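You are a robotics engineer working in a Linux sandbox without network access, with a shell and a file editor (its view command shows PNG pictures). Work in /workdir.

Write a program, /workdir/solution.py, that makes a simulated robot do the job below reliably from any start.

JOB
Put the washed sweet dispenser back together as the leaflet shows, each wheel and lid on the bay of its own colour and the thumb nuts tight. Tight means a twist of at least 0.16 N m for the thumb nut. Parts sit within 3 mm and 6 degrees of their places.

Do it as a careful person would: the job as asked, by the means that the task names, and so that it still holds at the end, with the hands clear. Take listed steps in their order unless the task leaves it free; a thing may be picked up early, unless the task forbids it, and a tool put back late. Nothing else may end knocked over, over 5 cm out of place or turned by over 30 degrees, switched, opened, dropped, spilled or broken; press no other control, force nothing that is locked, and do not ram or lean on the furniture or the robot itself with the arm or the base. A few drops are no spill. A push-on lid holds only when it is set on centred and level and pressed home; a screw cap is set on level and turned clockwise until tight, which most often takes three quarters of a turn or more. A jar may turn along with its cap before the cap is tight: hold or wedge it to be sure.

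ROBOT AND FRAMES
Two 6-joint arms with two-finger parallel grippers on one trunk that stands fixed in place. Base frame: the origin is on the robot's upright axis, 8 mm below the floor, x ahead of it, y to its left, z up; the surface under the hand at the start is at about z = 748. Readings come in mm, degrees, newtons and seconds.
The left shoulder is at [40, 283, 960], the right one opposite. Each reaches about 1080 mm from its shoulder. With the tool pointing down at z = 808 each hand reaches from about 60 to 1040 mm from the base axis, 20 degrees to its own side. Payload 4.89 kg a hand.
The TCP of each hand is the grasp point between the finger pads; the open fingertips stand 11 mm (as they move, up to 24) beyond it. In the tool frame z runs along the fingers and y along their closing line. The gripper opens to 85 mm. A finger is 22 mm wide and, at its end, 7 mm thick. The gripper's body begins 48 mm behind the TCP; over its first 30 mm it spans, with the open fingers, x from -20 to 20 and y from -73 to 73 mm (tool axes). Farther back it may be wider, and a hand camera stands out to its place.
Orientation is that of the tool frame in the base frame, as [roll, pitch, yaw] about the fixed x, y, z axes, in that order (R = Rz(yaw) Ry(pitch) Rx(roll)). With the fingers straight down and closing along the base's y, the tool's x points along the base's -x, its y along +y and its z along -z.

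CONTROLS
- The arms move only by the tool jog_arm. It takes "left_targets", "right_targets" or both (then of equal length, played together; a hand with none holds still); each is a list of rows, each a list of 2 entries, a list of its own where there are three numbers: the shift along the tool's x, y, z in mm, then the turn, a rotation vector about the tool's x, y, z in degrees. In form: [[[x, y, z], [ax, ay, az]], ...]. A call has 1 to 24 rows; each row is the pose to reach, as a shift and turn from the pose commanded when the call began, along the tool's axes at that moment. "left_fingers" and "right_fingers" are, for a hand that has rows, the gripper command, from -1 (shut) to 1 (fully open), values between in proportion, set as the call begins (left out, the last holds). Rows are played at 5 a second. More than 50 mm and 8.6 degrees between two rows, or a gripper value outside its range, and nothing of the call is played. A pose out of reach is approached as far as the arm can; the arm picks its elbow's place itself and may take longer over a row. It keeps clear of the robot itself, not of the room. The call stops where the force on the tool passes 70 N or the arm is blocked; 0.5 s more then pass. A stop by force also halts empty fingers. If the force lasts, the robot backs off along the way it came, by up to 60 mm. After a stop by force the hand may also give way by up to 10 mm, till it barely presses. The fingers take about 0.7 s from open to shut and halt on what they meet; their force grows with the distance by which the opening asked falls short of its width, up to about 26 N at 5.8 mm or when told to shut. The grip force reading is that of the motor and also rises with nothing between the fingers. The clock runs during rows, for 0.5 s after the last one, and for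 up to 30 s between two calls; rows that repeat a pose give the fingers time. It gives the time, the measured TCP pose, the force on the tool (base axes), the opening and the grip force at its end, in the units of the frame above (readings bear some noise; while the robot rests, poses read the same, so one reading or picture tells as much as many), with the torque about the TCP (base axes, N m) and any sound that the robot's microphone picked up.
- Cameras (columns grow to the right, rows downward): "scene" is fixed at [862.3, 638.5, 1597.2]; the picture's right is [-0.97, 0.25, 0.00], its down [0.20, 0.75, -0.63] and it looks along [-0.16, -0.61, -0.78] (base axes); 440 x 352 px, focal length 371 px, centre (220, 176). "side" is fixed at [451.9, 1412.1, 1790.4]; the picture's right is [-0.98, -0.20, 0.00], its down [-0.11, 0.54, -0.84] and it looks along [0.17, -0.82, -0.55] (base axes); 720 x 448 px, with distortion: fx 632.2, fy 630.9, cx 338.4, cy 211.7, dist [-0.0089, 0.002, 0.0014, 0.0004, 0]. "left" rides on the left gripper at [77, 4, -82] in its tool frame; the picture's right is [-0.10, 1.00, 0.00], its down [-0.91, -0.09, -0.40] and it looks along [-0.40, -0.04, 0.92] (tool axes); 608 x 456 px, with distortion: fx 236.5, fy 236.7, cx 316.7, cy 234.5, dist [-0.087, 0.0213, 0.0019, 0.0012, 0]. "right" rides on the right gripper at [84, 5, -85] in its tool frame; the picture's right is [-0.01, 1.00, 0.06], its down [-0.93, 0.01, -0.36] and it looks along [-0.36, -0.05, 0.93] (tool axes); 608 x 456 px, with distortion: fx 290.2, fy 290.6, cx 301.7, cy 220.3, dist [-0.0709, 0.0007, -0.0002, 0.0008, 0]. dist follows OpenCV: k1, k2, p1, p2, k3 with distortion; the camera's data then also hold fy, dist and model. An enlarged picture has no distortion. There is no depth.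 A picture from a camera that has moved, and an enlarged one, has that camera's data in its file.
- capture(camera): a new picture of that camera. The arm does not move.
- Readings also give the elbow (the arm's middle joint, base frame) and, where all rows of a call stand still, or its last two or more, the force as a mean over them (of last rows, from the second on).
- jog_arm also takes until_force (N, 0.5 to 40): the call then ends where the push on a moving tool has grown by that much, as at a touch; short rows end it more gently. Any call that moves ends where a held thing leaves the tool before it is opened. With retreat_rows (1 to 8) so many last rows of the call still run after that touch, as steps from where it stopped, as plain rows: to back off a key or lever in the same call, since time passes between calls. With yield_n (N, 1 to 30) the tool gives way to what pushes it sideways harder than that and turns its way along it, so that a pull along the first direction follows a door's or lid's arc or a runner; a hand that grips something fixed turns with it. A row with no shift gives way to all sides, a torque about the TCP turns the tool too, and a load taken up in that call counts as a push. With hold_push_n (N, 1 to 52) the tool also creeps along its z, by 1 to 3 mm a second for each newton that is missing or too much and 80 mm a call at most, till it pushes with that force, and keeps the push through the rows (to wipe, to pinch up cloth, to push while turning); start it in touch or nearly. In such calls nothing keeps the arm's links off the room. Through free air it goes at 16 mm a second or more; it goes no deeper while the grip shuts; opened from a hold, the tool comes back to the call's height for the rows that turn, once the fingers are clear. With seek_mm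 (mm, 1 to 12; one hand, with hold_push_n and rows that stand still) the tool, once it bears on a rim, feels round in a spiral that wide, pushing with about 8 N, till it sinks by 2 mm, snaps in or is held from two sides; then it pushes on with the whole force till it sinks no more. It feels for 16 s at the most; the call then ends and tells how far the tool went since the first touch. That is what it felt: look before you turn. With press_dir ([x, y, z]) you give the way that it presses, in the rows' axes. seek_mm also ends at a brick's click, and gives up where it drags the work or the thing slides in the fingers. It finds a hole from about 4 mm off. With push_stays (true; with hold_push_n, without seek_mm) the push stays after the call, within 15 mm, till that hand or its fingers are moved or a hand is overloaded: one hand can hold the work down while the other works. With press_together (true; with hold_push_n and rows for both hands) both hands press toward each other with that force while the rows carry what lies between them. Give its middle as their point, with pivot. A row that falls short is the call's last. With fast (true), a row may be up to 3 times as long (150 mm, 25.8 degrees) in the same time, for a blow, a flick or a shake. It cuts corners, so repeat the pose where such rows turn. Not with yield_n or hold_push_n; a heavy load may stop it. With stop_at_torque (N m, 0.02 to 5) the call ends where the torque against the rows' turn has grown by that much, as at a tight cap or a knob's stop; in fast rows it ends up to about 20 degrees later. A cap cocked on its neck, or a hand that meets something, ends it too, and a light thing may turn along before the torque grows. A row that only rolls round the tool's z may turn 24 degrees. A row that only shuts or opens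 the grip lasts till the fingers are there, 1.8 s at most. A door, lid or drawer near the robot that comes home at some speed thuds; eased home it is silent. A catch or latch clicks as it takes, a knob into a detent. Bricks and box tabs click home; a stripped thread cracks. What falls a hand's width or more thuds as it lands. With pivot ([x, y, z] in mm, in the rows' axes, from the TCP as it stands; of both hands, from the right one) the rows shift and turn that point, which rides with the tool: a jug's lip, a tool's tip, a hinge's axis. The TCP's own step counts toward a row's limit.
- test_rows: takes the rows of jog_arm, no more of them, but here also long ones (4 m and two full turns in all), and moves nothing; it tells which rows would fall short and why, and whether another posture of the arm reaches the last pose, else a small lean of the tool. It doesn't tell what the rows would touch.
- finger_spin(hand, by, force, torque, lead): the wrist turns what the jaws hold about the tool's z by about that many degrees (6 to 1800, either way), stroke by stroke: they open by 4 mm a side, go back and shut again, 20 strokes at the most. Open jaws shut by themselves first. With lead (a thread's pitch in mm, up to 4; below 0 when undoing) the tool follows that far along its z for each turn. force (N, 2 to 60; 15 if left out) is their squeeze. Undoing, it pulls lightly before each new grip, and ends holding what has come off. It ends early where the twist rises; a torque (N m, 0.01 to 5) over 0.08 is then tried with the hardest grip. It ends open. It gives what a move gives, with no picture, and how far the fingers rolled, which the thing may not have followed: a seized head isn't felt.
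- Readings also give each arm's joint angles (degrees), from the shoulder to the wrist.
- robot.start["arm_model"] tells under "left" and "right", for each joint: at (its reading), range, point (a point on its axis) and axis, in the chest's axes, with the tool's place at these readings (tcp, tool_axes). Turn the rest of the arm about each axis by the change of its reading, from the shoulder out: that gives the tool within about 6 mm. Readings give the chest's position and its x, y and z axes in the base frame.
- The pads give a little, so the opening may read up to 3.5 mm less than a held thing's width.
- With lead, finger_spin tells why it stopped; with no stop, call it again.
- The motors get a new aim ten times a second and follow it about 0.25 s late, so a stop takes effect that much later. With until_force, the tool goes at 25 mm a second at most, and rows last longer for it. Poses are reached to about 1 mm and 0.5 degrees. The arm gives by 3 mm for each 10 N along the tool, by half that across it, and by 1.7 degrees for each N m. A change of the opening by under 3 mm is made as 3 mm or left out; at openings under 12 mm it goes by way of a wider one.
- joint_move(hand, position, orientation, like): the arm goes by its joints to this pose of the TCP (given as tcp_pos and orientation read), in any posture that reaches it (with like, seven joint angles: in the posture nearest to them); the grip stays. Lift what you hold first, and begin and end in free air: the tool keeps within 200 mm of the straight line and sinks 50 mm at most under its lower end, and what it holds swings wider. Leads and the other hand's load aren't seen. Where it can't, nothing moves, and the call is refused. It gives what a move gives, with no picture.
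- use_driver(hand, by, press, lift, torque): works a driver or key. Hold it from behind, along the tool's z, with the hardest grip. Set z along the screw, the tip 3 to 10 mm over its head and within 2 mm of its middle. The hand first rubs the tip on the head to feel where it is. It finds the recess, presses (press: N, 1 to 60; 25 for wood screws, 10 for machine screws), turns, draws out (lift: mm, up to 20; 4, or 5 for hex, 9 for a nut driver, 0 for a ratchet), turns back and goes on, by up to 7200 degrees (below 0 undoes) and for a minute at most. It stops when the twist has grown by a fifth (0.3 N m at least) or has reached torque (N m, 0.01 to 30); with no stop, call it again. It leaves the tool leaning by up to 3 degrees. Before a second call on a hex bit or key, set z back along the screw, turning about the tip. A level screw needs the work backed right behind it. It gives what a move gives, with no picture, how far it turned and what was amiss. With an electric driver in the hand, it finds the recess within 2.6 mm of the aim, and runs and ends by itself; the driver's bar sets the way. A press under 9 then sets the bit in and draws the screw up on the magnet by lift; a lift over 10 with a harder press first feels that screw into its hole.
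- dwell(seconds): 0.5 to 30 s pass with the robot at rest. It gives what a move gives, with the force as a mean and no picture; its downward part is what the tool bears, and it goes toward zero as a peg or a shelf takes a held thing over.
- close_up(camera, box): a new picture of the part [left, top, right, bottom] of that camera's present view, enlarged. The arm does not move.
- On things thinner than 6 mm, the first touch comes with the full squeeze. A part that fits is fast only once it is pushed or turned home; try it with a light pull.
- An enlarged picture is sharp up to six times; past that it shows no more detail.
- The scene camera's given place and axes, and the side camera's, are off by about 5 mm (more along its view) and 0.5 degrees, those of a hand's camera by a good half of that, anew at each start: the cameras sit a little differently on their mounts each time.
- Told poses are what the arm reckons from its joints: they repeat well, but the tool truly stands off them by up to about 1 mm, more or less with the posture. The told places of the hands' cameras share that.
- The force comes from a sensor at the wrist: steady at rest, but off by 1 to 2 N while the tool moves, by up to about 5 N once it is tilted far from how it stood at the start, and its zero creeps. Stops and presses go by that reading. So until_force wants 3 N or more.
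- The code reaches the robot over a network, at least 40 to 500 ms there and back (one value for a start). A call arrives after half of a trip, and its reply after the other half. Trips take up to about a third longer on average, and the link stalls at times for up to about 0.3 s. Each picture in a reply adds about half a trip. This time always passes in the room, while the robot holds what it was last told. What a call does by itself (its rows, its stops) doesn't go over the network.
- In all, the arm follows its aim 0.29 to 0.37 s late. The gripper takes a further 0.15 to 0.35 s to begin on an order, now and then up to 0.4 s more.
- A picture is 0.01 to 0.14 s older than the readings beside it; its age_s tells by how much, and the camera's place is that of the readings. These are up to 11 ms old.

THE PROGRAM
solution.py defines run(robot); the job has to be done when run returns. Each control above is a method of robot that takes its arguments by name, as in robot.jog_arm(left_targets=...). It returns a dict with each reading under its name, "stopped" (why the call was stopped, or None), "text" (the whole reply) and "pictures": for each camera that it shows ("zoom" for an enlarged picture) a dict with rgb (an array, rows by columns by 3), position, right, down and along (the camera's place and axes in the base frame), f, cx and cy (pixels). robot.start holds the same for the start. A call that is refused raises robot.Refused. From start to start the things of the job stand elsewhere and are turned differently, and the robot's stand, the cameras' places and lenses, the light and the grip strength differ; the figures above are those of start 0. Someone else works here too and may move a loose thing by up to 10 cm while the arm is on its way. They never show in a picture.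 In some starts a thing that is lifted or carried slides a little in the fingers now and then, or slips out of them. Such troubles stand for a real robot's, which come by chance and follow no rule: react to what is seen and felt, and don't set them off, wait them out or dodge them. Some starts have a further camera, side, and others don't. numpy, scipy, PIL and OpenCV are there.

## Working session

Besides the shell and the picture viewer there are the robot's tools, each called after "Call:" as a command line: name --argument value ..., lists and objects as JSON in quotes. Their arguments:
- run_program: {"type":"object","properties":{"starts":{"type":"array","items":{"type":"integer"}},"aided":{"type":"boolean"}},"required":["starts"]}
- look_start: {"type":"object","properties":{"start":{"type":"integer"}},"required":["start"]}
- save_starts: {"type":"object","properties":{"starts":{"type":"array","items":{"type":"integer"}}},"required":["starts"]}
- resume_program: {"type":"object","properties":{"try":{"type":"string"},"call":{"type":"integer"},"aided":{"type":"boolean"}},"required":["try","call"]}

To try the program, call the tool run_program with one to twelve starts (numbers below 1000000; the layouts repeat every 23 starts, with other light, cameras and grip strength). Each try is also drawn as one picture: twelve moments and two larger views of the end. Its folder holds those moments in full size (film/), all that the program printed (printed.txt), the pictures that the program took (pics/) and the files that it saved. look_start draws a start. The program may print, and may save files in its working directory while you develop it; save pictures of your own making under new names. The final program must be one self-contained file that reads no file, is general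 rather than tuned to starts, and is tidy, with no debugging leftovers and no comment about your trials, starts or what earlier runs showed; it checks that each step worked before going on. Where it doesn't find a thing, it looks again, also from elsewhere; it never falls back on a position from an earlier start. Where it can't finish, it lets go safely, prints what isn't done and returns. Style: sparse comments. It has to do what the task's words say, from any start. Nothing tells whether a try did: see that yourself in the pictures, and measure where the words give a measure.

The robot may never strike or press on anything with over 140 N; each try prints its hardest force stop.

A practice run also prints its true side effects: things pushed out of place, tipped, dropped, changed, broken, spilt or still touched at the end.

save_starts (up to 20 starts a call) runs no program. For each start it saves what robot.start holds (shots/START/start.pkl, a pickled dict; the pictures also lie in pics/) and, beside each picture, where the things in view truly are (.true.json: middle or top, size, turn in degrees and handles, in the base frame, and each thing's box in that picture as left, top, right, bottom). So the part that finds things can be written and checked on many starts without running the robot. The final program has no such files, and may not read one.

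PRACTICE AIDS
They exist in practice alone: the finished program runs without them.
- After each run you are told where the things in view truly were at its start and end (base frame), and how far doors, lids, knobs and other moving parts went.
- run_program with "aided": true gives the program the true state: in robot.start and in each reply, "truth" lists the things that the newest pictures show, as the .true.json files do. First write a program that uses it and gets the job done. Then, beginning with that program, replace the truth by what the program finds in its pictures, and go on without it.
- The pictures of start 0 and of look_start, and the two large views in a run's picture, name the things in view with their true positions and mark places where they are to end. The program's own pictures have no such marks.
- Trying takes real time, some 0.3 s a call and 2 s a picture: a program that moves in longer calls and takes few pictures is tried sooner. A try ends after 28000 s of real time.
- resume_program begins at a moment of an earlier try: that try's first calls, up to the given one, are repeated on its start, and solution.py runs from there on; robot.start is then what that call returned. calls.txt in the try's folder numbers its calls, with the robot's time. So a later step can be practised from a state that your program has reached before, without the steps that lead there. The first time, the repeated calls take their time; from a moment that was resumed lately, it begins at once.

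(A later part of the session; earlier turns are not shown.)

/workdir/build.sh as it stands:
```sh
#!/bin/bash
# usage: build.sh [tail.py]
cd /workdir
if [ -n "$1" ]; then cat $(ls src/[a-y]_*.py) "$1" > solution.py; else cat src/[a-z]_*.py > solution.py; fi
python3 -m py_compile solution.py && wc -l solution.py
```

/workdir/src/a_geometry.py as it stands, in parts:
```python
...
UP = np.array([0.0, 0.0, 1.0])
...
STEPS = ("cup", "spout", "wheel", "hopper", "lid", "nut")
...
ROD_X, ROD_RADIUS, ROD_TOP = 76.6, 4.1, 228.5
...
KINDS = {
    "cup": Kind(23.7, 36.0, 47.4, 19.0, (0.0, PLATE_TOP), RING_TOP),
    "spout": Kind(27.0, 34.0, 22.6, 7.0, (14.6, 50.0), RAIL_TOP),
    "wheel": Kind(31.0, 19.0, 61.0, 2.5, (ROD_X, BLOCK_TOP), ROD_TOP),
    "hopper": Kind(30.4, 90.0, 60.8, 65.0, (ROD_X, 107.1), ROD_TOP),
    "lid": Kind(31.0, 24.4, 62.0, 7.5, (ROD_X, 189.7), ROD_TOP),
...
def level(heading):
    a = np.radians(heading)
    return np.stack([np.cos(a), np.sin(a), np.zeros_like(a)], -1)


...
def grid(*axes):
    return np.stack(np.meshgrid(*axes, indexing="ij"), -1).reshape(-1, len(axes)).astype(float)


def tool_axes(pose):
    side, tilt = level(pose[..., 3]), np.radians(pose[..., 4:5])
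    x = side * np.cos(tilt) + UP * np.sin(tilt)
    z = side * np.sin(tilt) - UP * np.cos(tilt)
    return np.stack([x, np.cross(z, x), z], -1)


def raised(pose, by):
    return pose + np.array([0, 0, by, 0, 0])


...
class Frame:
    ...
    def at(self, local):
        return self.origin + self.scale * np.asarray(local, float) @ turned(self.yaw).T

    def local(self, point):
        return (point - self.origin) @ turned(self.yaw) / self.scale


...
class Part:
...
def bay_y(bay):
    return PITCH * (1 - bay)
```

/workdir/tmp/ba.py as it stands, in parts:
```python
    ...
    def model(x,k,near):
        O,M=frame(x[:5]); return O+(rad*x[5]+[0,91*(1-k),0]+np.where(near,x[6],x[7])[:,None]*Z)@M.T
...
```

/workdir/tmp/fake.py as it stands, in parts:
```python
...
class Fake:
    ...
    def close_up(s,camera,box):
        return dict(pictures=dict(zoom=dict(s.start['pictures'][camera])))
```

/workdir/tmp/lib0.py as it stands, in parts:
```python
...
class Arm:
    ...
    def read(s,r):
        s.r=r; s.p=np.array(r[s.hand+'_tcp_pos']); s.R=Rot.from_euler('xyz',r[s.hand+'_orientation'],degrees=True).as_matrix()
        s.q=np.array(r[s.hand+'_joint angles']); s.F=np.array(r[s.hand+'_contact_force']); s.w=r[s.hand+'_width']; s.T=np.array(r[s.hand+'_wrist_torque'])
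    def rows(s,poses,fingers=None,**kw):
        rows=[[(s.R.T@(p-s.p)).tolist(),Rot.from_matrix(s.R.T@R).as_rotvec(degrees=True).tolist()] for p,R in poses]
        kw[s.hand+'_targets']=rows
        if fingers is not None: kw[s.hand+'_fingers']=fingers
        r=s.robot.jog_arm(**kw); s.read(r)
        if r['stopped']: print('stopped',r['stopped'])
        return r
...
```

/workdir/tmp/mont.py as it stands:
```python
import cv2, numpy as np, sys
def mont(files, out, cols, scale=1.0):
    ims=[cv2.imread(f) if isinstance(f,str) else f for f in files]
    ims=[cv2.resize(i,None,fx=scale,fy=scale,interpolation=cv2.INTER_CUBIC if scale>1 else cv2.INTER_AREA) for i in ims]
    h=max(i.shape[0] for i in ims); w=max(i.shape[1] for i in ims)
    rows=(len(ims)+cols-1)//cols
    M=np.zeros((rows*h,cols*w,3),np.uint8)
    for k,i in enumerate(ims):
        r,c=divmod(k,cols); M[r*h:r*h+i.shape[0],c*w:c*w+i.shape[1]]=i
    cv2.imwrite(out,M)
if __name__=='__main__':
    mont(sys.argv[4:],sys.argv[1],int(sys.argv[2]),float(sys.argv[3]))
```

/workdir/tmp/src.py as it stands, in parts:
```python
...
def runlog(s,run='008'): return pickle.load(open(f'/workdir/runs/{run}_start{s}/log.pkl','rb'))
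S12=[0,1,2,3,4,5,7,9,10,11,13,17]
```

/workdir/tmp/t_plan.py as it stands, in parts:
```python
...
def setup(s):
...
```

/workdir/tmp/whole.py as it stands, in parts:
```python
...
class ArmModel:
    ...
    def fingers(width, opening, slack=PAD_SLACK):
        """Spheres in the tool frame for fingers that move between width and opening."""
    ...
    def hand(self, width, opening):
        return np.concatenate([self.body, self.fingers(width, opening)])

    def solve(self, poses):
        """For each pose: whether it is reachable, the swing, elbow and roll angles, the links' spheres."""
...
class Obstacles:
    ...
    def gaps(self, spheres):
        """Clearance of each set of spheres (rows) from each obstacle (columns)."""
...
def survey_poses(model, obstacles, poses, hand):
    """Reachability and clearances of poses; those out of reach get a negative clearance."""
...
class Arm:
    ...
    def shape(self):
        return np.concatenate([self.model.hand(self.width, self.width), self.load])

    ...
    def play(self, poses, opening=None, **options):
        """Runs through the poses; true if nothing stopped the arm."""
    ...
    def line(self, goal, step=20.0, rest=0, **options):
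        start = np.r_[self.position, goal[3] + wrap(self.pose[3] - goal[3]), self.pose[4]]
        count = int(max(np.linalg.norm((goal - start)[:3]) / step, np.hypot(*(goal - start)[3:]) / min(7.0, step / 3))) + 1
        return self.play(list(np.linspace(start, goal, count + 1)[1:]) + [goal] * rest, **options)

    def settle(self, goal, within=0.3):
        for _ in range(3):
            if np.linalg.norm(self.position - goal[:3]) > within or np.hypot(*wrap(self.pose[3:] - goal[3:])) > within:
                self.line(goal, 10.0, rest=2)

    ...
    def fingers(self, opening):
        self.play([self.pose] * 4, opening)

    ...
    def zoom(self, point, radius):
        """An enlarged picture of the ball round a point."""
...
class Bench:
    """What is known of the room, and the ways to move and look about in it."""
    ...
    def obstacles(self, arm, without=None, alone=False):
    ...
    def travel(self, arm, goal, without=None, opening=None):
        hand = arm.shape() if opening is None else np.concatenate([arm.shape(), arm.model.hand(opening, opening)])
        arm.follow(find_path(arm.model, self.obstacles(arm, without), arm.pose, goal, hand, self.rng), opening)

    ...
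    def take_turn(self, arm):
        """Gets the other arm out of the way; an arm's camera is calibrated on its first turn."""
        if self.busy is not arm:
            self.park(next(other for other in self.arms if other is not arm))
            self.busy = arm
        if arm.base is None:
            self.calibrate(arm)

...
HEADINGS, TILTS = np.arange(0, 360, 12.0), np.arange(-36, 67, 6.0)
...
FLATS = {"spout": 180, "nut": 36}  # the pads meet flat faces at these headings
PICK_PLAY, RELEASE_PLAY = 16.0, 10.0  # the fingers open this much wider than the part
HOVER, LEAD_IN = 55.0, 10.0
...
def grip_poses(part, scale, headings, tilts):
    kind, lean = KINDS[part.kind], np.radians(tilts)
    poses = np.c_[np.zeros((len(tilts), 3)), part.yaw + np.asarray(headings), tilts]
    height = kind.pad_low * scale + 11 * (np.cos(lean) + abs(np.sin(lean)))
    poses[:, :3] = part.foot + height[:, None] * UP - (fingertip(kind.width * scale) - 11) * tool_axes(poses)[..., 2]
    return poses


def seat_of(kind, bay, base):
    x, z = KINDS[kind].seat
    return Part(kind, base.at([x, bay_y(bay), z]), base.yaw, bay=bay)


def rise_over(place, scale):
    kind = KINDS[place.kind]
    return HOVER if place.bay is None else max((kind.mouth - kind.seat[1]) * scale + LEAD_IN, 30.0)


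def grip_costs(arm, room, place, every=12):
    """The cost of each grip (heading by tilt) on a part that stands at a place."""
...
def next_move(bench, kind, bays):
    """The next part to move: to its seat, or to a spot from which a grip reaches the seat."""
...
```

```bash
cd /workdir && cat > tmp/t2.py <<'E'
from t_plan import *
for s,k in ((1,'spout'),(14,'spout'),(5,'cup')):
    r,b=setup(s)
    b.parts=[p for p in b.parts if STEPS.index(p.kind)>=STEPS.index(k)]
    for p in b.parts:
        if p.kind!=k: continue
        for arm in b.arms:
            room=b.obstacles(arm,alone=True); c=grip_costs(arm,room,p,FLATS.get(k,12))
            H,T=grid(HEADINGS,TILTS).T; m=H%FLATS.get(k,12)==0; w=KINDS[k].width*b.base.scale
            g=survey_poses(arm.model,room,grip_poses(p,b.base.scale,H[m],T[m]),arm.model.hand(w,w+16))[0]
            i=np.argmax(g.min(1))
            print(s,k,p.foot,'mat',b.mat.local(p.foot)[:2].round(),arm.side,round(c.min(),1),'best gap',g[i].min().round(1),H[m][i],T[m][i],'obst',g[i].argmin(),len(room.posts),'near',sorted((round(np.linalg.norm(q.foot-p.foot)),q.kind) for q in b.parts if q is not p)[:2])
    print('leaflet',b.mat.local(b.leaflet.origin),b.leaflet.yaw-b.mat.yaw)
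E
python3 tmp/t2.py
```

```text
1 spout [1000.52 -348.71  744.  ] mat [ 45. 357.] right inf best gap -22.8 0.0 -18.0 obst 18 13 near [(102, 'hopper'), (138, 'lid')]
1 spout [1000.52 -348.71  744.  ] mat [ 45. 357.] left inf best gap -99.0 0.0 -36.0 obst 0 13 near [(102, 'hopper'), (138, 'lid')]
1 spout [696.05 -66.6  744.  ] mat [-237.   52.] right 3.4 best gap 8.0 0.0 18.0 obst 25 13 near [(91, 'nut'), (135, 'spout')]
1 spout [696.05 -66.6  744.  ] mat [-237.   52.] left 3.4 best gap 8.0 0.0 18.0 obst 25 13 near [(91, 'nut'), (135, 'spout')]
1 spout [561.14 -64.62 744.  ] mat [-239.  -83.] right 3.4 best gap 8.0 0.0 0.0 obst 26 13 near [(57, 'nut'), (135, 'spout')]
1 spout [561.14 -64.62 744.  ] mat [-239.  -83.] left 3.4 best gap 8.0 0.0 0.0 obst 26 13 near [(57, 'nut'), (135, 'spout')]
leaflet [139.42  -1.02   0.  ] -6.0
14 spout [953.41  51.06 746.  ] mat [91. 23.] right inf best gap -99.0 0.0 -36.0 obst 0 13 near [(101, 'hopper'), (204, 'lid')]
14 spout [953.41  51.06 746.  ] mat [91. 23.] left inf best gap -1.3 180.0 30.0 obst 20 13 near [(101, 'hopper'), (204, 'lid')]
14 spout [628.53  19.43 746.  ] mat [-234.   -9.] right 4.4 best gap 7.7 0.0 0.0 obst 25 13 near [(57, 'spout'), (171, 'nut')]
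14 spout [628.53  19.43 746.  ] mat [-234.   -9.] left 4.4 best gap 7.7 0.0 0.0 obst 25 13 near [(57, 'spout'), (171, 'nut')]
14 spout [631.51 -37.71 746.  ] mat [-231.  -66.] right 4.3 best gap 7.7 0.0 30.0 obst 26 13 near [(57, 'spout'), (196, 'wheel')]
14 spout [631.51 -37.71 746.  ] mat [-231.  -66.] left 4.3 best gap 7.7 0.0 30.0 obst 26 13 near [(57, 'spout'), (196, 'wheel')]
leaflet [189.72 -70.     0.  ] -2.0
5 cup [ 546. -302.  734.] mat [  65. -276.] right 0.6 best gap 13.0 228.0 60.0 obst 4 16 near [(92, 'wheel'), (112, 'lid')]
5 cup [ 546. -302.  734.] mat [  65. -276.] left 0.6 best gap 13.0 264.0 66.0 obst 4 16 near [(92, 'wheel'), (112, 'lid')]
5 cup [1077. -173.  734.] mat [219. 248.] right inf best gap -40.3 204.0 42.0 obst 21 16 near [(141, 'hopper'), (235, 'hopper')]
5 cup [1077. -173.  734.] mat [219. 248.] left inf best gap -99.0 0.0 -36.0 obst 0 16 near [(141, 'hopper'), (235, 'hopper')]
5 cup [500. -87. 734.] mat [-144. -209.] right 0.6 best gap 13.0 216.0 66.0 obst 12 16 near [(69, 'lid'), (114, 'lid')]
5 cup [500. -87. 734.] mat [-144. -209.] left 0.6 best gap 13.0 204.0 66.0 obst 12 16 near [(69, 'lid'), (114, 'lid')]
leaflet [159.74 -68.51   0.  ] -9.0
```

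```bash
cd /workdir
cat > tmp/x_phys.py <<'E'
import pickle, time
NAMES={'catch cup':'cup','spout':'spout','portion wheel':'wheel','hopper':'hopper','hopper lid':'lid','thumb nut':'nut'}
def true_parts(reply):
    out=[]
    for t in reply['truth']['things'] if isinstance(reply['truth'],dict) else reply['truth']:
        k=NAMES[t['name']]; foot=np.array(list(t['centre'][:2])+list(t['foot_top_z'][:1]),float); yaw=t['yaw']
        if k=='spout': yaw+=90; foot=foot-5.5*level(np.array(yaw))
        out.append(Part(k,foot,yaw))
    return out
def say(tag,arm,goal): print('  ',tag,(arm.position-goal[:3]).round(1),'F',arm.force.round(1),'T',arm.torque.round(2),'w',arm.width,(arm.stopped or '')[:40])
def carry(b,m,shots):
    arm,part,goal=m.arm,m.part,m.goal; s=b.base.scale; kind=KINDS[part.kind]; w=kind.width*s
    b.take_turn(arm)
    pose=grip_poses(part,s,[m.grip],[m.tilt])[0]
    b.travel(arm,raised(pose,HOVER),opening=w+PICK_PLAY); arm.settle(raised(pose,HOVER))
    v=arm.zoom(part.foot+kind.height*s/2*UP,55); shots.append(('hover',part.kind,v.picture,v.hidden,arm.slip,part.foot,part.yaw,s))
    arm.line(pose,10,rest=1,until_force=6); say('down',arm,pose)
    arm.fingers(0); arm.play([arm.pose]*2); say('grip',arm,pose)
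    offset=arm.axes.T@(part.foot-arm.position)
    arm.line(raised(pose,HOVER),15)
    ring=np.c_[kind.radius*s*0.7*level(np.arange(0,360,45.))+0.3*kind.radius*s*UP,np.full(8,0.3*kind.radius*s)]
    ring[:,:3]=ring[:,:3]@arm.axes+offset; arm.load=ring
    seat=np.r_[0,0,0,goal.yaw+m.grip,m.tilt]; seat[:3]=goal.foot-tool_axes(seat)@offset
    top=raised(seat,rise_over(goal,s)); part.foot=part.foot-1000*UP
    b.travel(arm,top,without=part); arm.settle(top); say('top',arm,top)
    v=arm.zoom(arm.position+arm.axes@offset+kind.height*s*0.7*UP,48); shots.append(('held',part.kind,v.picture,v.hidden,arm.slip,arm.position+arm.axes@offset,goal.yaw,s,arm.position,arm.axes))
    if part.kind=='nut': return arm,seat,top
    arm.line(raised(seat,-4),10,until_force=7); say('seat',arm,seat)
    arm.play([arm.pose]*2); say('rest',arm,seat)
    arm.fingers(w+RELEASE_PLAY); arm.load=np.zeros((0,4))
    arm.line(top,20); say('up',arm,top)
    part.foot,part.yaw,part.bay=goal.foot,goal.yaw,goal.bay
def run(robot):
    b = Bench(robot); shots=[]
    try:
        for arm in b.arms:
            arm.line(np.r_[arm.position[:2], max(arm.position[2], 1080), arm.pose[3:]])
        order = sorted(b.arms, key=lambda a: np.linalg.norm(a.model.shoulder[:2] - b.mat.origin[:2]))
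        b.take_turn(order[0]); b.mat.origin[2]=b.leaflet.origin[2]=b.table
        b.arms=[order[0],order[1]]
        b.parts=true_parts(robot.start); b.surveyed=True
        for k in STEPS:
            p=[p for p in b.parts if p.kind==k]
            for n in range(2):
                m=next_move(b,k,[1]); print(k,m.arm.side,m.grip,m.tilt,round(m.cost,1),m.goal.bay)
                r=carry(b,m,shots)
                if m.goal.bay is not None: break
        arm,seat,top=r
        arm.line(raised(seat,-4),5,until_force=4); say('nut on',arm,seat)
        arm.play([arm.pose]*3); say('rest',arm,seat)
        v=arm.zoom(arm.position+arm.axes[:,2]*20,40)
        pickle.dump((seat,top,arm.side),open('nut.pkl','wb')); print(seat.tolist())
    except Trouble as e:
        print('trouble', e)
    finally:
        pickle.dump(shots, open('log.pkl', 'wb'))
E
./build.sh tmp/x_phys.py
```

```text
1014 solution.py
```

Call:
run_program --starts '[3,7]' --aided true

```text
start 3: the program ran to its end; ended at 245 s after 119 calls; force stops 0; side effects: none; picture: runs/009_start3/film.png
truly, at the start (base frame, mm): catch cup middle [445.0, -558.0, 752.0], turned -44.0 degrees; spout middle [590.0, -733.0, 751.0], turned 134.0 degrees; portion wheel middle [502.0, -656.0, 744.0], turned 132.0 degrees; hopper middle [804.0, -543.0, 778.0], turned 39.0 degrees; hopper lid middle [619.0, -199.0, 746.0], turned 123.0 degrees; catch cup middle [907.0, -395.0, 752.0], turned 102.0 degrees; spout middle [566.0, -341.0, 751.0], turned -121.0 degrees; portion wheel middle [550.0, -590.0, 744.0], turned -29.0 degrees; hopper middle [691.0, -600.0, 778.0], turned -107.0 degrees; hopper lid middle [598.0, -272.0, 746.0], turned -174.0 degrees; catch cup middle [702.0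, -707.0, 752.0], turned 120.0 degrees; spout middle [511.0, -334.0, 751.0], turned -114.0 degrees; portion wheel middle [695.0, -115.0, 744.0], turned -135.0 degrees; hopper middle [956.0, -278.0, 778.0], turned -127.0 degrees; hopper lid middle [787.0, -145.0, 746.0], turned 129.0 degrees; thumb nut middle [882.0, -275.0, 743.0], turned 161.0 degrees
truly, at the end (base frame, mm): catch cup middle [649.0, -392.0, 760.0], turned -40.0 degrees; spout middle [590.0, -733.0, 751.0], turned 134.0 degrees; portion wheel middle [502.0, -656.0, 744.0], turned 132.0 degrees; hopper middle [804.0, -543.0, 778.0], turned 39.0 degrees; hopper lid middle [619.0, -199.0, 746.0], turned 123.0 degrees; catch cup middle [907.0, -395.0, 752.0], turned 102.0 degrees; spout middle [566.0, -341.0, 751.0], turned -121.0 degrees; portion wheel middle [550.0, -590.0, 744.0], turned -29.0 degrees; hopper middle [691.0, -600.0, 778.0], turned -107.0 degrees; hopper lid middle [704.0, -440.0, 930.0], turned -173.0 degrees; catch cup middle [702.0, -707.0, 752.0], turned 120.0 degrees; spout middle [648.0, -392.0, 768.0], turned -66.0 degrees; portion wheel middle [705.0, -440.0, 830.0], turned -160.0 degrees; hopper middle [705.0, -440.0, 882.0], turned -122.0 degrees; hopper lid middle [787.0, -145.0, 746.0], turned 129.0 degrees; thumb nut middle [845.0, -306.0, 743.0], turned 91.0 degrees
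.1] T [-0.01  0.14  0.  ] w 56.4 
spout right 180.0 -12.0 6.3 1
   down [ 0.2 -0.3  0.1] F [0.  0.1 0.1] T [0.01 0.02 0.01] w 38.4 
   grip [ 0.2 -0.3  0.1] F [0.  0.  0.1] T [0.01 0.01 0.01] w 21.6 
   top [-0.3 -0.1  0.2] F [ 0.5  0.4 -0.4] T [-0.04  0.08 -0.03] w 21.6 
   seat [-0.4 -0.2 37.3] F [1.  0.8 0.1] T [-0.09  0.12 -0.02] w 21.6 stopped in row 2 (right hand): the force
   rest [-0.4 -0.3 37.5] F [0.6 0.2 0.4] T [-0.04  0.06  0.  ] w 21.6 
   up [ 0.7 -0.4 -0.7] F [ 0.2  0.1 -0.1] T [0.01 0.05 0.  ] w 32.4 
wheel right 108.0 60.0 11.0 1
   down [-0.5  0.4 -0.1] F [-0.1  2.2 -1. ] T [-0.18 -0.08 -0.19] w 74.8 
   grip [-0.6  0.4  0.2] F [ 0.  2. -1.] T [-0.17 -0.07 -0.18] w 57.6 
   top [0.5 0.2 0.1] F [-0.1  0.7 -1.4] T [-0.11  0.    0.  ] w 57.6 
   seat [0.3 0.2 1. ] F [-0.1  0.8  0. ] T [-0.11 -0.06  0.04] w 57.6 stopped in row 15 (right hand): the forc
   rest [0.5 0.3 0.9] F [-2.9  1.3 -1.3] T [-0.06 -0.03  0.03] w 57.6 
   up [ 0.3 -0.7 -0.2] F [-0.2  0.4 -0.7] T [-0.06 -0.03  0.03] w 68.8 
hopper right 312.0 -6.0 0.9 1
   down [-0.2  0.3 -0.2] F [0.3 0.3 0.4] T [-0.03  0.05  0.01] w 74.8 
   grip [-0.3  0.3  0.2] F [0.5 0.6 1.1] T [-0.08  0.05  0.  ] w 58.0 
   top [0.1 0.3 0.2] F [0.  0.6 0. ] T [-0.1   0.01  0.  ] w 58.0 
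   seat [0.3 0.1 1. ] F [0.  0.6 1.3] T [-0.06 -0.01  0.01] w 58.0 stopped in row 14 (right hand): the forc
   rest [0.2 0.1 1. ] F [0.3 0.6 0.8] T [-0.08  0.    0.01] w 58.0 
   up [-0.1  0.1 -0. ] F [ 0.2  0.1 -0.2] T [-0.01  0.04  0.  ] w 69.1 
lid right 84.0 6.0 2.4 1
   down [ 0.2  0.3 -0.1] F [0.  0.3 0.4] T [-0.03  0.02  0.02] w 76.0 
   grip [0.2 0.3 0.1] F [-0.1  0.4  0.4] T [-0.05 -0.02  0.03] w 58.8 
   top [-0.1 -0.4 -0.3] F [ 0.6 -0.1 -0.3] T [ 0.02  0.1  -0.01] w 58.8 
   seat [0.1 0.1 1.4] F [-0.3  0.2  0.4] T [-0.01 -0.02  0.01] w 58.8 stopped in row 6 (right hand): the force
   rest [0.1 0.1 1.4] F [-0.3  0.1  0.7] T [-0.01 -0.01  0.01] w 58.8 
   up [-0.2  0.4 -0.2] F [0.4 0.4 0.5] T [-0.04  0.07  0.01] w 70.0 
nut right 72.0 0.0 9.5 1
   down [ 0.2 -0.1  0.2] F [ 0.4 -0.5  0.4] T [0.08 0.06 0.03] w 46.0 
   grip [0.2 0.  0.2] F [ 0.4 -0.4  0.4] T [0.06 0.08 0.02] w 28.3 
   top [-0.1  0.1 -0. ] F [-0.1 -0.1  0.7] T [0.01 0.   0.01] w 0.0 
   nut on [-0.1  0.2 10.9] F [-0.6  0.5  2.5] T [0.03 0.14 0.03] w 0.0 stopped in row 6 (right hand): the force
   rest [ 0.2 -0.2 11. ] F [ 0.2 -0.2 -0.1] T [0.03 0.05 0.03] w 0.0 
[704.4051307442234, -440.30419596942926, 967.2210649505159, 594.9135297492917, 0.0]

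start 7: the program ran to its end; ended at 273 s after 118 calls; force stops 0; side effects: sd nut0 is still touched; picture: runs/009_start7/film.png
truly, at the start (base frame, mm): catch cup middle [697.0, -806.0, 752.0], turned -47.0 degrees; spout middle [556.0, -291.0, 750.0], turned -125.0 degrees; portion wheel middle [764.0, -553.0, 743.0], turned -65.0 degrees; hopper middle [852.0, -371.0, 779.0], turned 123.0 degrees; hopper lid middle [745.0, -268.0, 745.0], turned 174.0 degrees; catch cup middle [829.0, -169.0, 752.0], turned -87.0 degrees; spout middle [519.0, -362.0, 750.0], turned -112.0 degrees; portion wheel middle [614.0, -196.0, 743.0], turned -17.0 degrees; hopper middle [619.0, -654.0, 779.0], turned -154.0 degrees; hopper lid middle [424.0, -534.0, 745.0], turned 168.0 degrees; catch cup middle [471.0, -651.0, 752.0], turned 129.0 degrees; spout middle [479.0, -412.0, 750.0], turned -93.0 degrees; portion wheel middle [757.0, -108.0, 743.0], turned 99.0 degrees; hopper middle [889.0, -285.0, 779.0], turned 126.0 degrees; hopper lid middle [528.0, -702.0, 745.0], turned -134.0 degrees; thumb nut middle [660.0, -114.0, 742.0], turned 73.0 degrees
truly, at the end (base frame, mm): catch cup middle [697.0, -806.0, 752.0], turned -47.0 degrees; spout middle [629.0, -434.0, 803.0], turned -108.0 degrees; portion wheel middle [764.0, -553.0, 743.0], turned -65.0 degrees; hopper middle [852.0, -371.0, 779.0], turned 123.0 degrees; hopper lid middle [684.0, -451.0, 939.0], turned 175.0 degrees; catch cup middle [829.0, -169.0, 752.0], turned -87.0 degrees; spout middle [519.0, -362.0, 750.0], turned -112.0 degrees; portion wheel middle [684.0, -452.0, 833.0], turned -17.0 degrees; hopper middle [619.0, -654.0, 779.0], turned -154.0 degrees; hopper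 lid middle [424.0, -534.0, 745.0], turned 168.0 degrees; catch cup middle [609.0, -428.0, 760.0], turned 128.0 degrees; spout middle [479.0, -412.0, 750.0], turned -93.0 degrees; portion wheel middle [757.0, -108.0, 743.0], turned 99.0 degrees; hopper middle [684.0, -451.0, 889.0], turned 126.0 degrees; hopper lid middle [528.0, -702.0, 745.0], turned -134.0 degrees; thumb nut middle [684.0, -451.0, 968.0], turned 81.0 degrees
7.7 
spout right 180.0 -12.0 5.7 1
   down [ 0.3 -0.2 -0.9] F [0.2 0.3 0.8] T [-0.04  0.05  0.  ] w 38.9 
   grip [ 0.3 -0.2 -0.8] F [0.3 0.5 0.9] T [-0.06  0.07 -0.01] w 22.7 
   top [ 0.2  0.2 -0. ] F [ 0.1  0.9 -0.6] T [-0.14  0.   -0.03] w 22.7 
   seat [ 0.1 -0.   3.4] F [ 0.7 -0.3  0.1] T [0.02 0.08 0.02] w 22.7 stopped in row 5 (right hand): the force
   rest [-0.8  0.1  3.4] F [0.4 0.  0.2] T [0.   0.06 0.  ] w 22.7 
   up [ 0.1  0.3 -0. ] F [0.2 0.2 0. ] T [-0.03  0.04 -0.03] w 32.5 
wheel right 336.0 60.0 11.7 1
   down [-0.   0.1  0.4] F [ 0.  -0.7  0.5] T [0.07 0.11 0.04] w 78.1 
   grip [ 0.1 -0.4  0.1] F [ 0.4 -0.2  0.3] T [ 0.04  0.14 -0.04] w 61.9 
   top [-0.3 -0.4 -0.8] F [ 1.  -0.3  0.6] T [ 0.11  0.24 -0.08] w 61.9 
   seat [ 0.5 -0.6  1.9] F [ 0.6 -0.2  1.3] T [ 0.04  0.12 -0.07] w 61.9 stopped in row 16 (right hand): the forc
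   rest [ 0.4 -0.6  2. ] F [ 1.2 -0.3  1.1] T [ 0.03  0.11 -0.07] w 61.9 
   up [-0.1  0.1 -0.2] F [ 1.1 -0.4 -0.1] T [ 0.01  0.14 -0.11] w 72.0 
hopper right 324.0 -18.0 1.5 1
   down [-0.6  0.5 -0.1] F [0.  0.3 0.4] T [-0.05  0.01  0.  ] w 78.1 
   grip [-0.3  0.6  0.9] F [0.8 0.1 3.5] T [-0.06 -0.08 -0.04] w 60.5 
   top [0.2 0.1 0.5] F [ 1.   0.3 -0.6] T [-0.06  0.16 -0.06] w 60.5 
   seat [ 0.2 -0.5  1.3] F [0.8 0.9 1.8] T [-0.17  0.12 -0.03] w 60.5 stopped in row 14 (right hand): the forc
   rest [ 0.2 -0.5  1.4] F [1.  1.  0.4] T [-0.16  0.17 -0.03] w 60.5 
   up [ 0.1 -0.3 -0.6] F [0.6 0.6 0.2] T [-0.1   0.09 -0.04] w 72.0 
lid right 288.0 -6.0 2.2 1
   down [0.1 0.3 0.3] F [0.  0.8 0.6] T [-0.11  0.01  0.  ] w 78.7 
   grip [-0.1  0.1  0.6] F [0.1 0.5 0. ] T [-0.08  0.01  0.01] w 61.3 
   top [-0.6 -0.2  0.4] F [ 0.3  0.1 -0.8] T [-0.03  0.05 -0.02] w 61.3 
   seat [-0.1 -0.2  1.8] F [0.9 0.4 1. ] T [-0.08  0.07 -0.01] w 61.3 stopped in row 6 (right hand): the force
   rest [-0.  -0.2  2. ] F [0.8 0.7 1. ] T [-0.12  0.09 -0.02] w 61.3 
   up [-0.   0.5 -0.9] F [ 0.   0.4 -0.3] T [-0.07  0.   -0.03] w 73.1 
nut right 36.0 0.0 6.2 1
   down [-1.  -0.3  0.7] F [0.5 0.2 0.4] T [-0.04  0.07  0.01] w 47.3 
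   grip [-0.6 -0.3  0.8] F [0.  0.2 2.8] T [-0.06  0.07  0.01] w 31.6 
   top [0.4 0.  0.6] F [ 0.6  0.4 -0.8] T [-0.08  0.07 -0.01] w 31.6 
   nut on [ 0.8  0.1 10.2] F [-0.2  0.6  1. ] T [-0.08 -0.07 -0.04] w 31.6 stopped in row 6 (right hand): the force
   rest [ 0.9  0.1 10.2] F [3.  0.7 0.4] T [ 0.01 -0.19 -0.04] w 31.6 
[683.4512140555946, -451.52298548030626, 976.782173692614, 474.4782374292003, 0.0]
```

```bash
cd /workdir && head -12 runs/009_start3/printed.txt; cat > tmp/t2.py <<'E'
from src import *
ims=[]
for s in (3,7):
    for sh in runlog(s,'009'):
        if sh[0]=='held' : ims.append((255*(sh[2]['rgb'][...,::-1]/255.)**.7).astype('u1'))
mont(ims,'tmp/a.png',4,0.75)
E
python3 tmp/t2.py
```

```text
right Frame(origin=array([ 648.52285855, -391.88262149,  734.13226504]), yaw=np.float64(318.91352974929174), scale=np.float64(0.9635188385435429)) [-1.45 -2.74  4.55  0.2   0.2  -0.02] 0.94
cup right 180.0 -6.0 0.7 1
   down [-0.3 -0.2  0.1] F [0.  0.1 0.2] T [0.01 0.01 0.01] w 62.4 
   grip [-0.4 -0.2  0.2] F [0.4 0.1 0. ] T [0.   0.04 0.02] w 44.4 
   top [-0.2 -0.3 -0. ] F [-0.3 -0.1 -0.6] T [ 0.04 -0.02  0.01] w 44.4 
   seat [-0.1  0.5 -0.8] F [0.5 0.4 0.6] T [-0.01  0.02  0.03] w 44.4 stopped in row 4 (right hand): the force
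   rest [-0.1  0.5 -0.8] F [0.1 0.2 0.3] T [0.   0.04 0.01] w 44.4 
   up [ 0.7 -0.5 -0.4] F [0.9 0.1 0.1] T [-0.01  0.14  0.  ] w 56.4 
spout right 180.0 -12.0 6.3 1
   down [ 0.2 -0.3  0.1] F [0.  0.1 0.1] T [0.01 0.02 0.01] w 38.4 
   grip [ 0.2 -0.3  0.1] F [0.  0.  0.1] T [0.01 0.01 0.01] w 21.6 
   top [-0.3 -0.1  0.2] F [ 0.5  0.4 -0.4] T [-0.04  0.08 -0.03] w 21.6 
```

View /workdir/tmp/a.png

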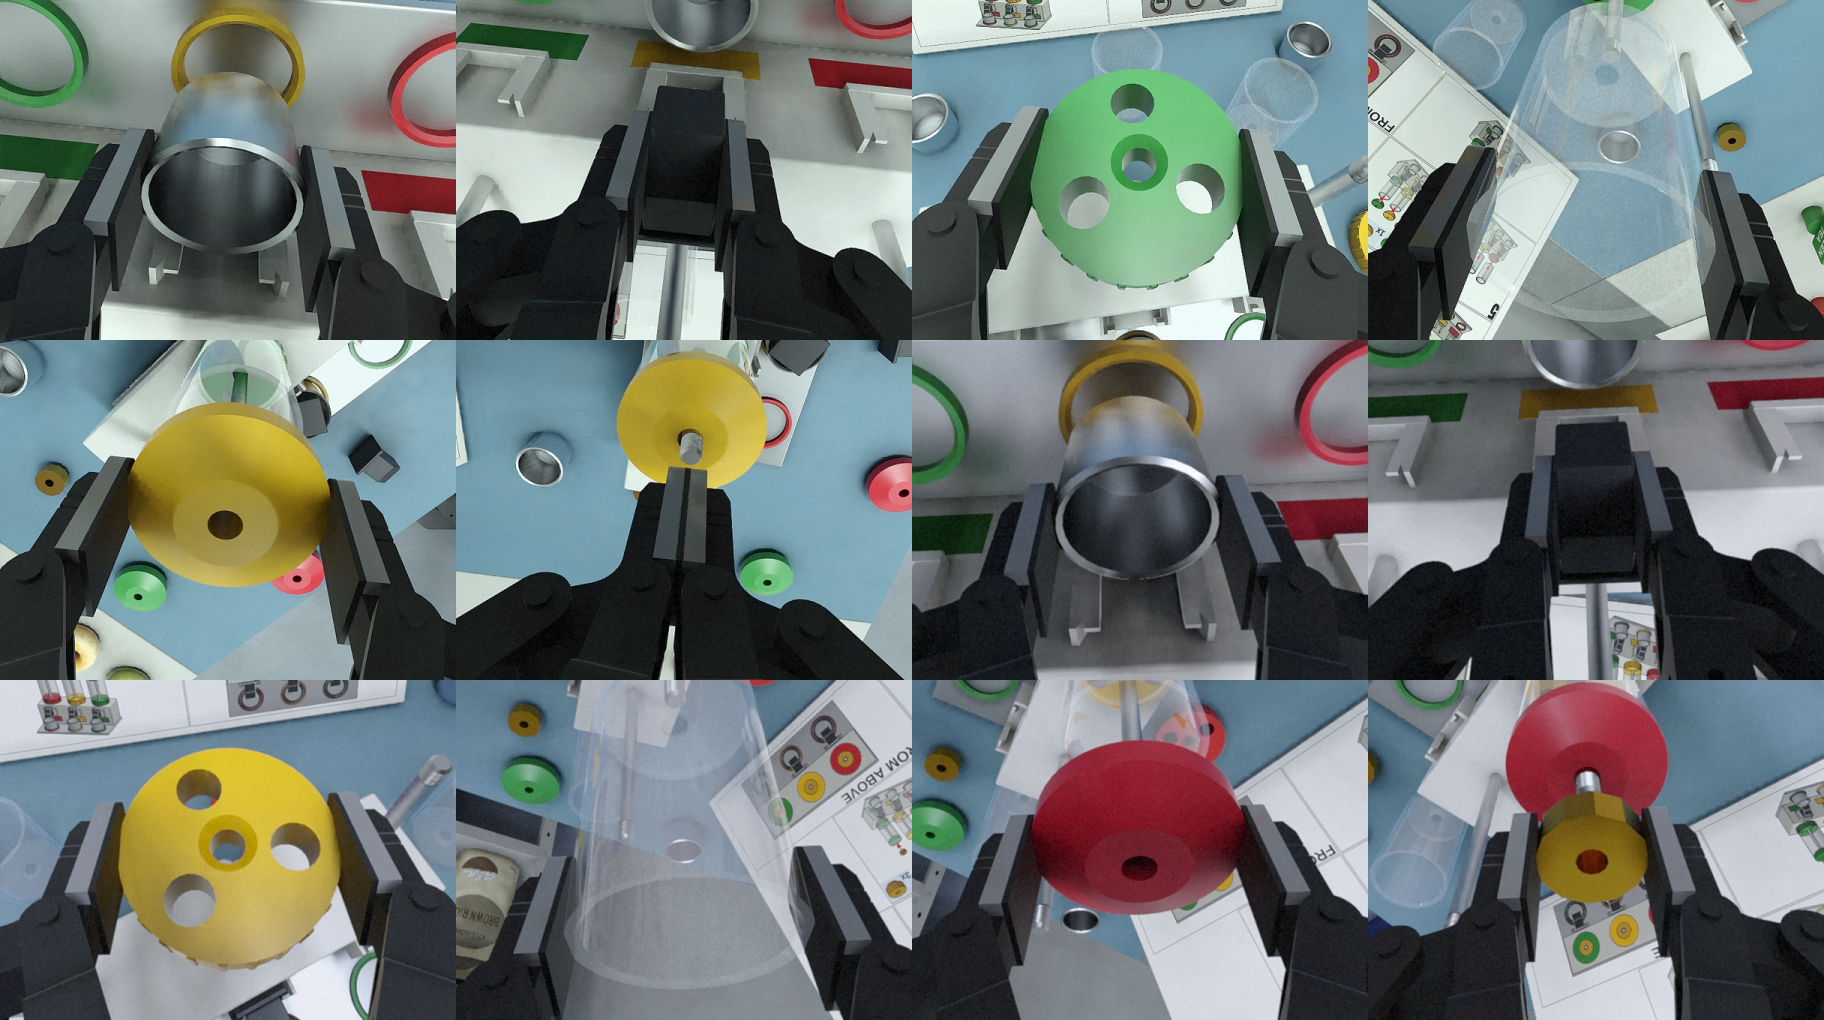

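```bash
cd /workdir && tail -16 runs/009_start3/calls.txt; ls runs/009_start3 runs/009_start3/film; tail -5 runs/009_start7/calls.txt
```

```text
104 215.7 s jog_arm
105 217.4 s jog_arm
106 218.9 s jog_arm
107 223.7 s jog_arm
108 225.1 s jog_arm
109 226.6 s jog_arm
110 226.9 s close_up
111 230.3 s jog_arm
112 232.4 s jog_arm
113 233.6 s jog_arm
114 235.3 s jog_arm
115 240.1 s jog_arm
116 240.4 s close_up
117 242.5 s jog_arm
118 244.0 s jog_arm
119 244.3 s close_up
runs/009_start3:
calls.txt
film
film.png
log.pkl
nut.pkl
pics
printed.txt
solution.py

runs/009_start3/film:
00_0s.png
01_19s.png
02_30s.png
03_53s.png
04_73s.png
05_89s.png
06_111s.png
07_126s.png
08_160s.png
09_189s.png
10_211s.png
11_245s.png
114 267.7 s jog_arm
115 268.1 s close_up
116 270.4 s jog_arm
117 272.1 s jog_arm
118 272.5 s close_up
```

View /workdir/runs/009_start3/film.png

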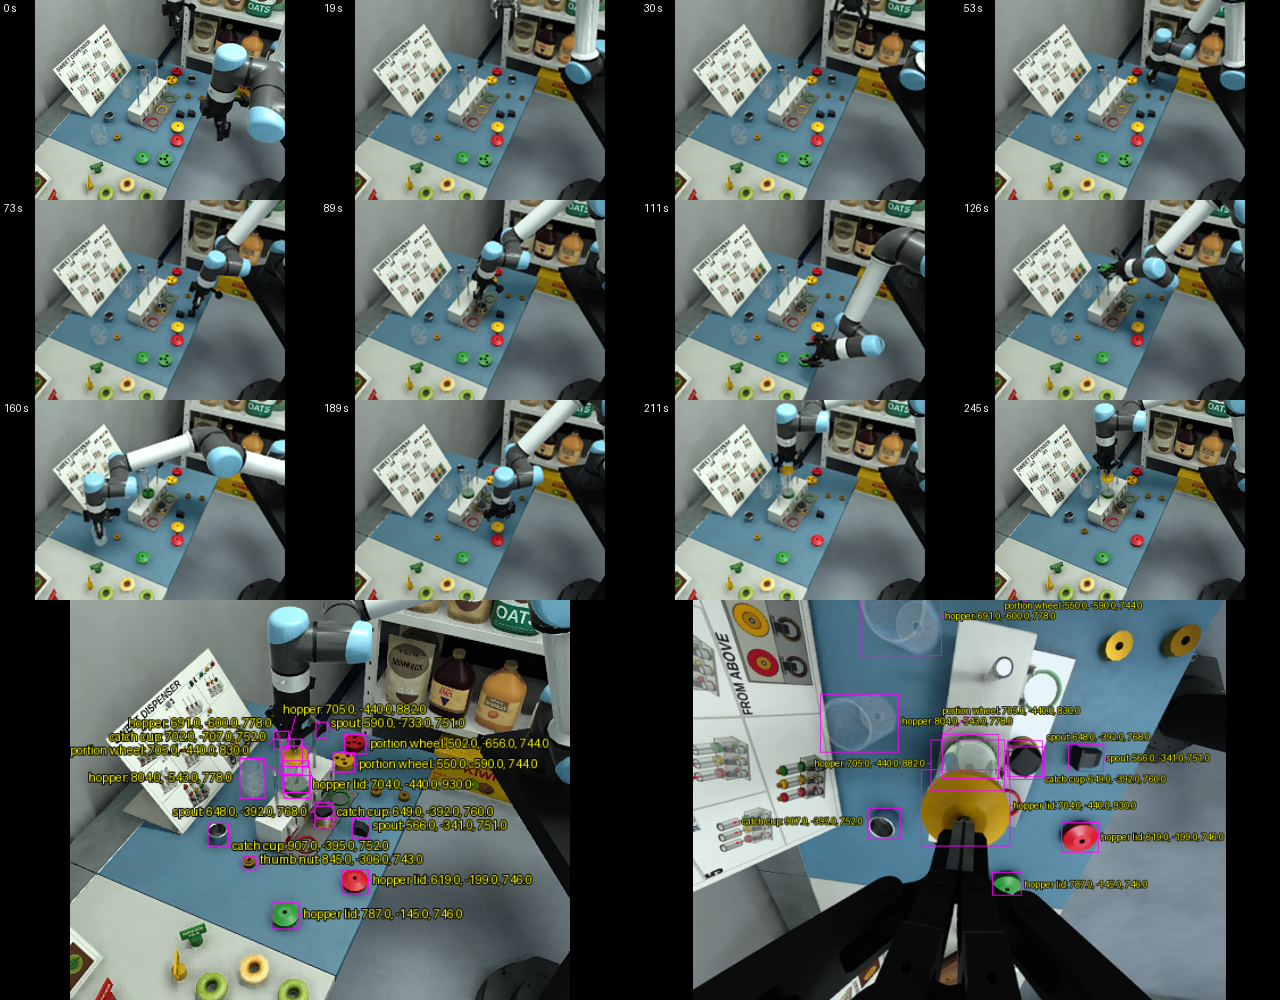

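```bash
cd /workdir && cat tmp/lib0.py > solution.py && cat >> solution.py <<'E'
def short(r): 
    t=r['text']; print('   TEXT', ' | '.join(l for l in t.split('\n') if not l.startswith(('left_','chest','right_joint','right_elbow')))[:700])
def run(robot):
    A=Arm(robot,'right'); print(A.p,A.w)
    if A.p[2]<850:
        for k in range(6):
            r=A.rows([(A.p+[0,0,14*i],A.R) for i in (1,2,3,4)] if k<3 else [(A.p+[-20*i,-20*i,0],A.R) for i in (1,2)]); print(A.p,A.w,r['stopped'])
            if A.w<5: short(r); break
        robot.close_up(camera='right',box=[152,60,456,288])
        return
    z0=A.p[2]
    for k in range(4):
        r=robot.finger_spin(hand='right',by=720,force=15,torque=0.2,lead=1.25); A.read(r); short(r); print('dz',A.p[2]-z0)
        robot.close_up(camera='right',box=[220,200,400,335])
        if 'twist' in r['text'] and k>0: break
E
```

```text
(no output)
```

Call:
resume_program --try "009_start3" --call 113

```text
start 3: the program ran to its end; ended at 236 s after 2 calls; force stops 0; side effects: none; picture: runs/010_start3/film.png
truly, at the start (base frame, mm): catch cup middle [445.0, -558.0, 752.0], turned -44.0 degrees; spout middle [590.0, -733.0, 751.0], turned 134.0 degrees; portion wheel middle [502.0, -656.0, 744.0], turned 132.0 degrees; hopper middle [804.0, -543.0, 778.0], turned 39.0 degrees; hopper lid middle [619.0, -199.0, 746.0], turned 123.0 degrees; catch cup middle [907.0, -395.0, 752.0], turned 102.0 degrees; spout middle [566.0, -341.0, 751.0], turned -121.0 degrees; portion wheel middle [550.0, -590.0, 744.0], turned -29.0 degrees; hopper middle [691.0, -600.0, 778.0], turned -107.0 degrees; hopper lid middle [598.0, -272.0, 746.0], turned -174.0 degrees; catch cup middle [702.0, -707.0, 752.0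], turned 120.0 degrees; spout middle [511.0, -334.0, 751.0], turned -114.0 degrees; portion wheel middle [695.0, -115.0, 744.0], turned -135.0 degrees; hopper middle [956.0, -278.0, 778.0], turned -127.0 degrees; hopper lid middle [787.0, -145.0, 746.0], turned 129.0 degrees; thumb nut middle [882.0, -275.0, 743.0], turned 161.0 degrees
truly, at the end (base frame, mm): catch cup middle [649.0, -392.0, 760.0], turned -40.0 degrees; spout middle [590.0, -733.0, 751.0], turned 134.0 degrees; portion wheel middle [502.0, -656.0, 744.0], turned 132.0 degrees; hopper middle [804.0, -543.0, 778.0], turned 39.0 degrees; hopper lid middle [619.0, -199.0, 746.0], turned 123.0 degrees; catch cup middle [907.0, -395.0, 752.0], turned 102.0 degrees; spout middle [566.0, -341.0, 751.0], turned -121.0 degrees; portion wheel middle [550.0, -590.0, 744.0], turned -29.0 degrees; hopper middle [691.0, -600.0, 778.0], turned -107.0 degrees; hopper lid middle [704.0, -440.0, 930.0], turned -173.0 degrees; catch cup middle [702.0, -707.0, 752.0], turned 120.0 degrees; spout middle [648.0, -392.0, 768.0], turned -66.0 degrees; portion wheel middle [705.0, -440.0, 830.0], turned -160.0 degrees; hopper middle [705.0, -440.0, 882.0], turned -122.0 degrees; hopper lid middle [787.0, -145.0, 746.0], turned 129.0 degrees; thumb nut middle [896.0, -231.0, 743.0], turned 145.0 degrees
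[ 882.3 -275.   760.7] 28.3
stopped stopped in row 4 (right hand): the held thing left the tool; the commanded pose is now the measured one
[ 882.3 -275.   816.8] 0.0 stopped in row 4 (right hand): the held thing left the tool; the commanded pose is now the measured one
   TEXT time_s: 235.2 | right_tcp_pos: [882.3, -275.0, 816.8] | right_orientation: [180.0, 0.3, -127.0] | right_contact_force: [0.7, 0.0, -0.2] | right_wrist_torque: [0.01, 0.11, -0.01] | right_width: 0.0 | right_gripper_force: 22.1 | right joints allow a turn about the tool's z of: [220.0, -120.0] | the right forearm leant on something, up to 5 N | stopped in row 4 (right hand): the held thing left the tool; the commanded pose is now the measured one
```

Call:
resume_program --try "009_start7" --call 117

```text
start 7: the program ran to its end; ended at 440 s after 6 calls; force stops 0; side effects: none; picture: runs/011_start7/film.png
truly, at the start (base frame, mm): catch cup middle [697.0, -806.0, 752.0], turned -47.0 degrees; spout middle [556.0, -291.0, 750.0], turned -125.0 degrees; portion wheel middle [764.0, -553.0, 743.0], turned -65.0 degrees; hopper middle [852.0, -371.0, 779.0], turned 123.0 degrees; hopper lid middle [745.0, -268.0, 745.0], turned 174.0 degrees; catch cup middle [829.0, -169.0, 752.0], turned -87.0 degrees; spout middle [519.0, -362.0, 750.0], turned -112.0 degrees; portion wheel middle [614.0, -196.0, 743.0], turned -17.0 degrees; hopper middle [619.0, -654.0, 779.0], turned -154.0 degrees; hopper lid middle [424.0, -534.0, 745.0], turned 168.0 degrees; catch cup middle [471.0, -651.0, 752.0], turned 129.0 degrees; spout middle [479.0, -412.0, 750.0], turned -93.0 degrees; portion wheel middle [757.0, -108.0, 743.0], turned 99.0 degrees; hopper middle [889.0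, -285.0, 779.0], turned 126.0 degrees; hopper lid middle [528.0, -702.0, 745.0], turned -134.0 degrees; thumb nut middle [660.0, -114.0, 742.0], turned 73.0 degrees
truly, at the end (base frame, mm): catch cup middle [697.0, -806.0, 752.0], turned -47.0 degrees; spout middle [629.0, -434.0, 803.0], turned -108.0 degrees; portion wheel middle [764.0, -553.0, 743.0], turned -65.0 degrees; hopper middle [852.0, -371.0, 779.0], turned 123.0 degrees; hopper lid middle [684.0, -451.0, 939.0], turned 175.0 degrees; catch cup middle [829.0, -169.0, 752.0], turned -87.0 degrees; spout middle [519.0, -362.0, 750.0], turned -112.0 degrees; portion wheel middle [684.0, -452.0, 833.0], turned -17.0 degrees; hopper middle [619.0, -654.0, 779.0], turned -154.0 degrees; hopper lid middle [424.0, -534.0, 745.0], turned 168.0 degrees; catch cup middle [609.0, -428.0, 760.0], turned 128.0 degrees; spout middle [479.0, -412.0, 750.0], turned -93.0 degrees; portion wheel middle [757.0, -108.0, 743.0], turned 99.0 degrees; hopper middle [684.0, -451.0, 889.0], turned 126.0 degrees; hopper lid middle [528.0, -702.0, 745.0], turned -134.0 degrees; thumb nut middle [684.0, -451.0, 961.0], turned -165.0 degrees
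[ 684.3 -451.4  987. ] 31.6
   TEXT time_s: 327.7 | right_tcp_pos: [684.4, -451.2, 984.1] | right_orientation: [-179.4, -0.9, 114.5] | right_contact_force: [-0.6, 0.2, -0.1] | right_mean force: [-0.62, -0.15, -0.18] | right_wrist_torque: [-0.04, -0.08, -0.01] | right_width: 47.3 | right_gripper_force: 0.0 | fingers rolled: 720.0 | strokes: 6
dz -2.8999999999999773
   TEXT time_s: 385.5 | right_tcp_pos: [684.6, -451.6, 982.1] | right_orientation: [-179.3, -1.0, 115.3] | right_contact_force: [-0.4, 0.6, -0.2] | right_mean force: [-0.54, 0.29, -0.37] | right_wrist_torque: [-0.09, -0.06, 0.0] | right_width: 45.1 | right_gripper_force: 0.0 | fingers rolled: 720.0 | strokes: 6
dz -4.899999999999977
   TEXT time_s: 439.1 | right_tcp_pos: [684.3, -451.3, 980.6] | right_orientation: [-179.3, -1.1, 83.1] | right_contact_force: [-0.6, 0.7, 0.5] | right_mean force: [-0.21, 0.64, 0.18] | right_wrist_torque: [-0.1, -0.08, 0.0] | right_width: 45.1 | right_gripper_force: 0.0 | fingers rolled: 595.0 | strokes: 6 | stopped: the twist at the wrist rose to the torque asked for
dz -6.399999999999977
```

```bash
cd /workdir
cat > tmp/t2.py <<'E'
from t_plan import *
r,b=setup(3); arm=b.arms[0]
b.parts=[Part('lid',b.base.at([ROD_X,0,190]))]+[p for p in b.parts if p.kind!='nut']
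pose=np.array([[882.3,-275,760.7,233,0]]); room=b.obstacles(arm,alone=True)
ok,sw,bend,roll,L=arm.model.solve(pose); print(bend)
G=np.array([room.gaps(L[:,i:i+1])[0].min() for i in range(L.shape[1])]); 
for i in np.argsort(G)[:5]: print(i,L[0,i],G[i])
print(b.base.at([[ROD_X,bay_y(k),ROD_TOP] for k in range(3)]), b.base.scale)
for s in range(20):
    r,b=setup(s); row=[]
    for bay in range(3):
        best=0
        for arm in b.arms:
            P=raised(grip_poses(seat_of('nut',bay,b.base),b.base.scale,HEADINGS,0*HEADINGS),20)
            ok,sw,bend,roll,L=arm.model.solve(P); best=max(best,bend.max())
        row.append(round(best))
    print(s,row,end='; ')
E
python3 tmp/t2.py
```

```text
[54.83]
25 [ 783.5  -365.73 1002.7    45.  ] 7.3025360107421875
24 [ 783.9  -395.53 1002.7    45.  ] 10.121997833251953
22 [ 784.01 -403.32 1002.7    44.  ] 14.117244720458984
26 [ 783.11 -335.93 1002.7    45.  ] 18.132816314697266
21 [ 756.74 -404.23 1015.56   44.  ] 22.33196258544922
[[ 761.32 -374.94  954.34]
 [ 704.21 -440.47  954.34]
 [ 647.1  -505.99  954.34]] 0.9636008030828471
0 [14, 17, 43]; 1 [67, 85, 100]; 2 [70, 88, 102]; 3 [75, 87, 96]; 4 [0, 19, 49]; 5 [37, 63, 82]; 6 [48, 62, 71]; 7 [84, 89, 92]; 8 [20, 47, 63]; 9 [52, 40, 15]; 10 [49, 70, 86]; 11 [52, 52, 50]; 12 [72, 82, 89]; 13 [50, 72, 88]; 14 [33, 12, 32]; 15 [65, 77, 87]; 16 [77, 92, 106]; 17 [67, 73, 87]; 18 [54, 40, 14]; 19 [67, 83, 97]; 
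```

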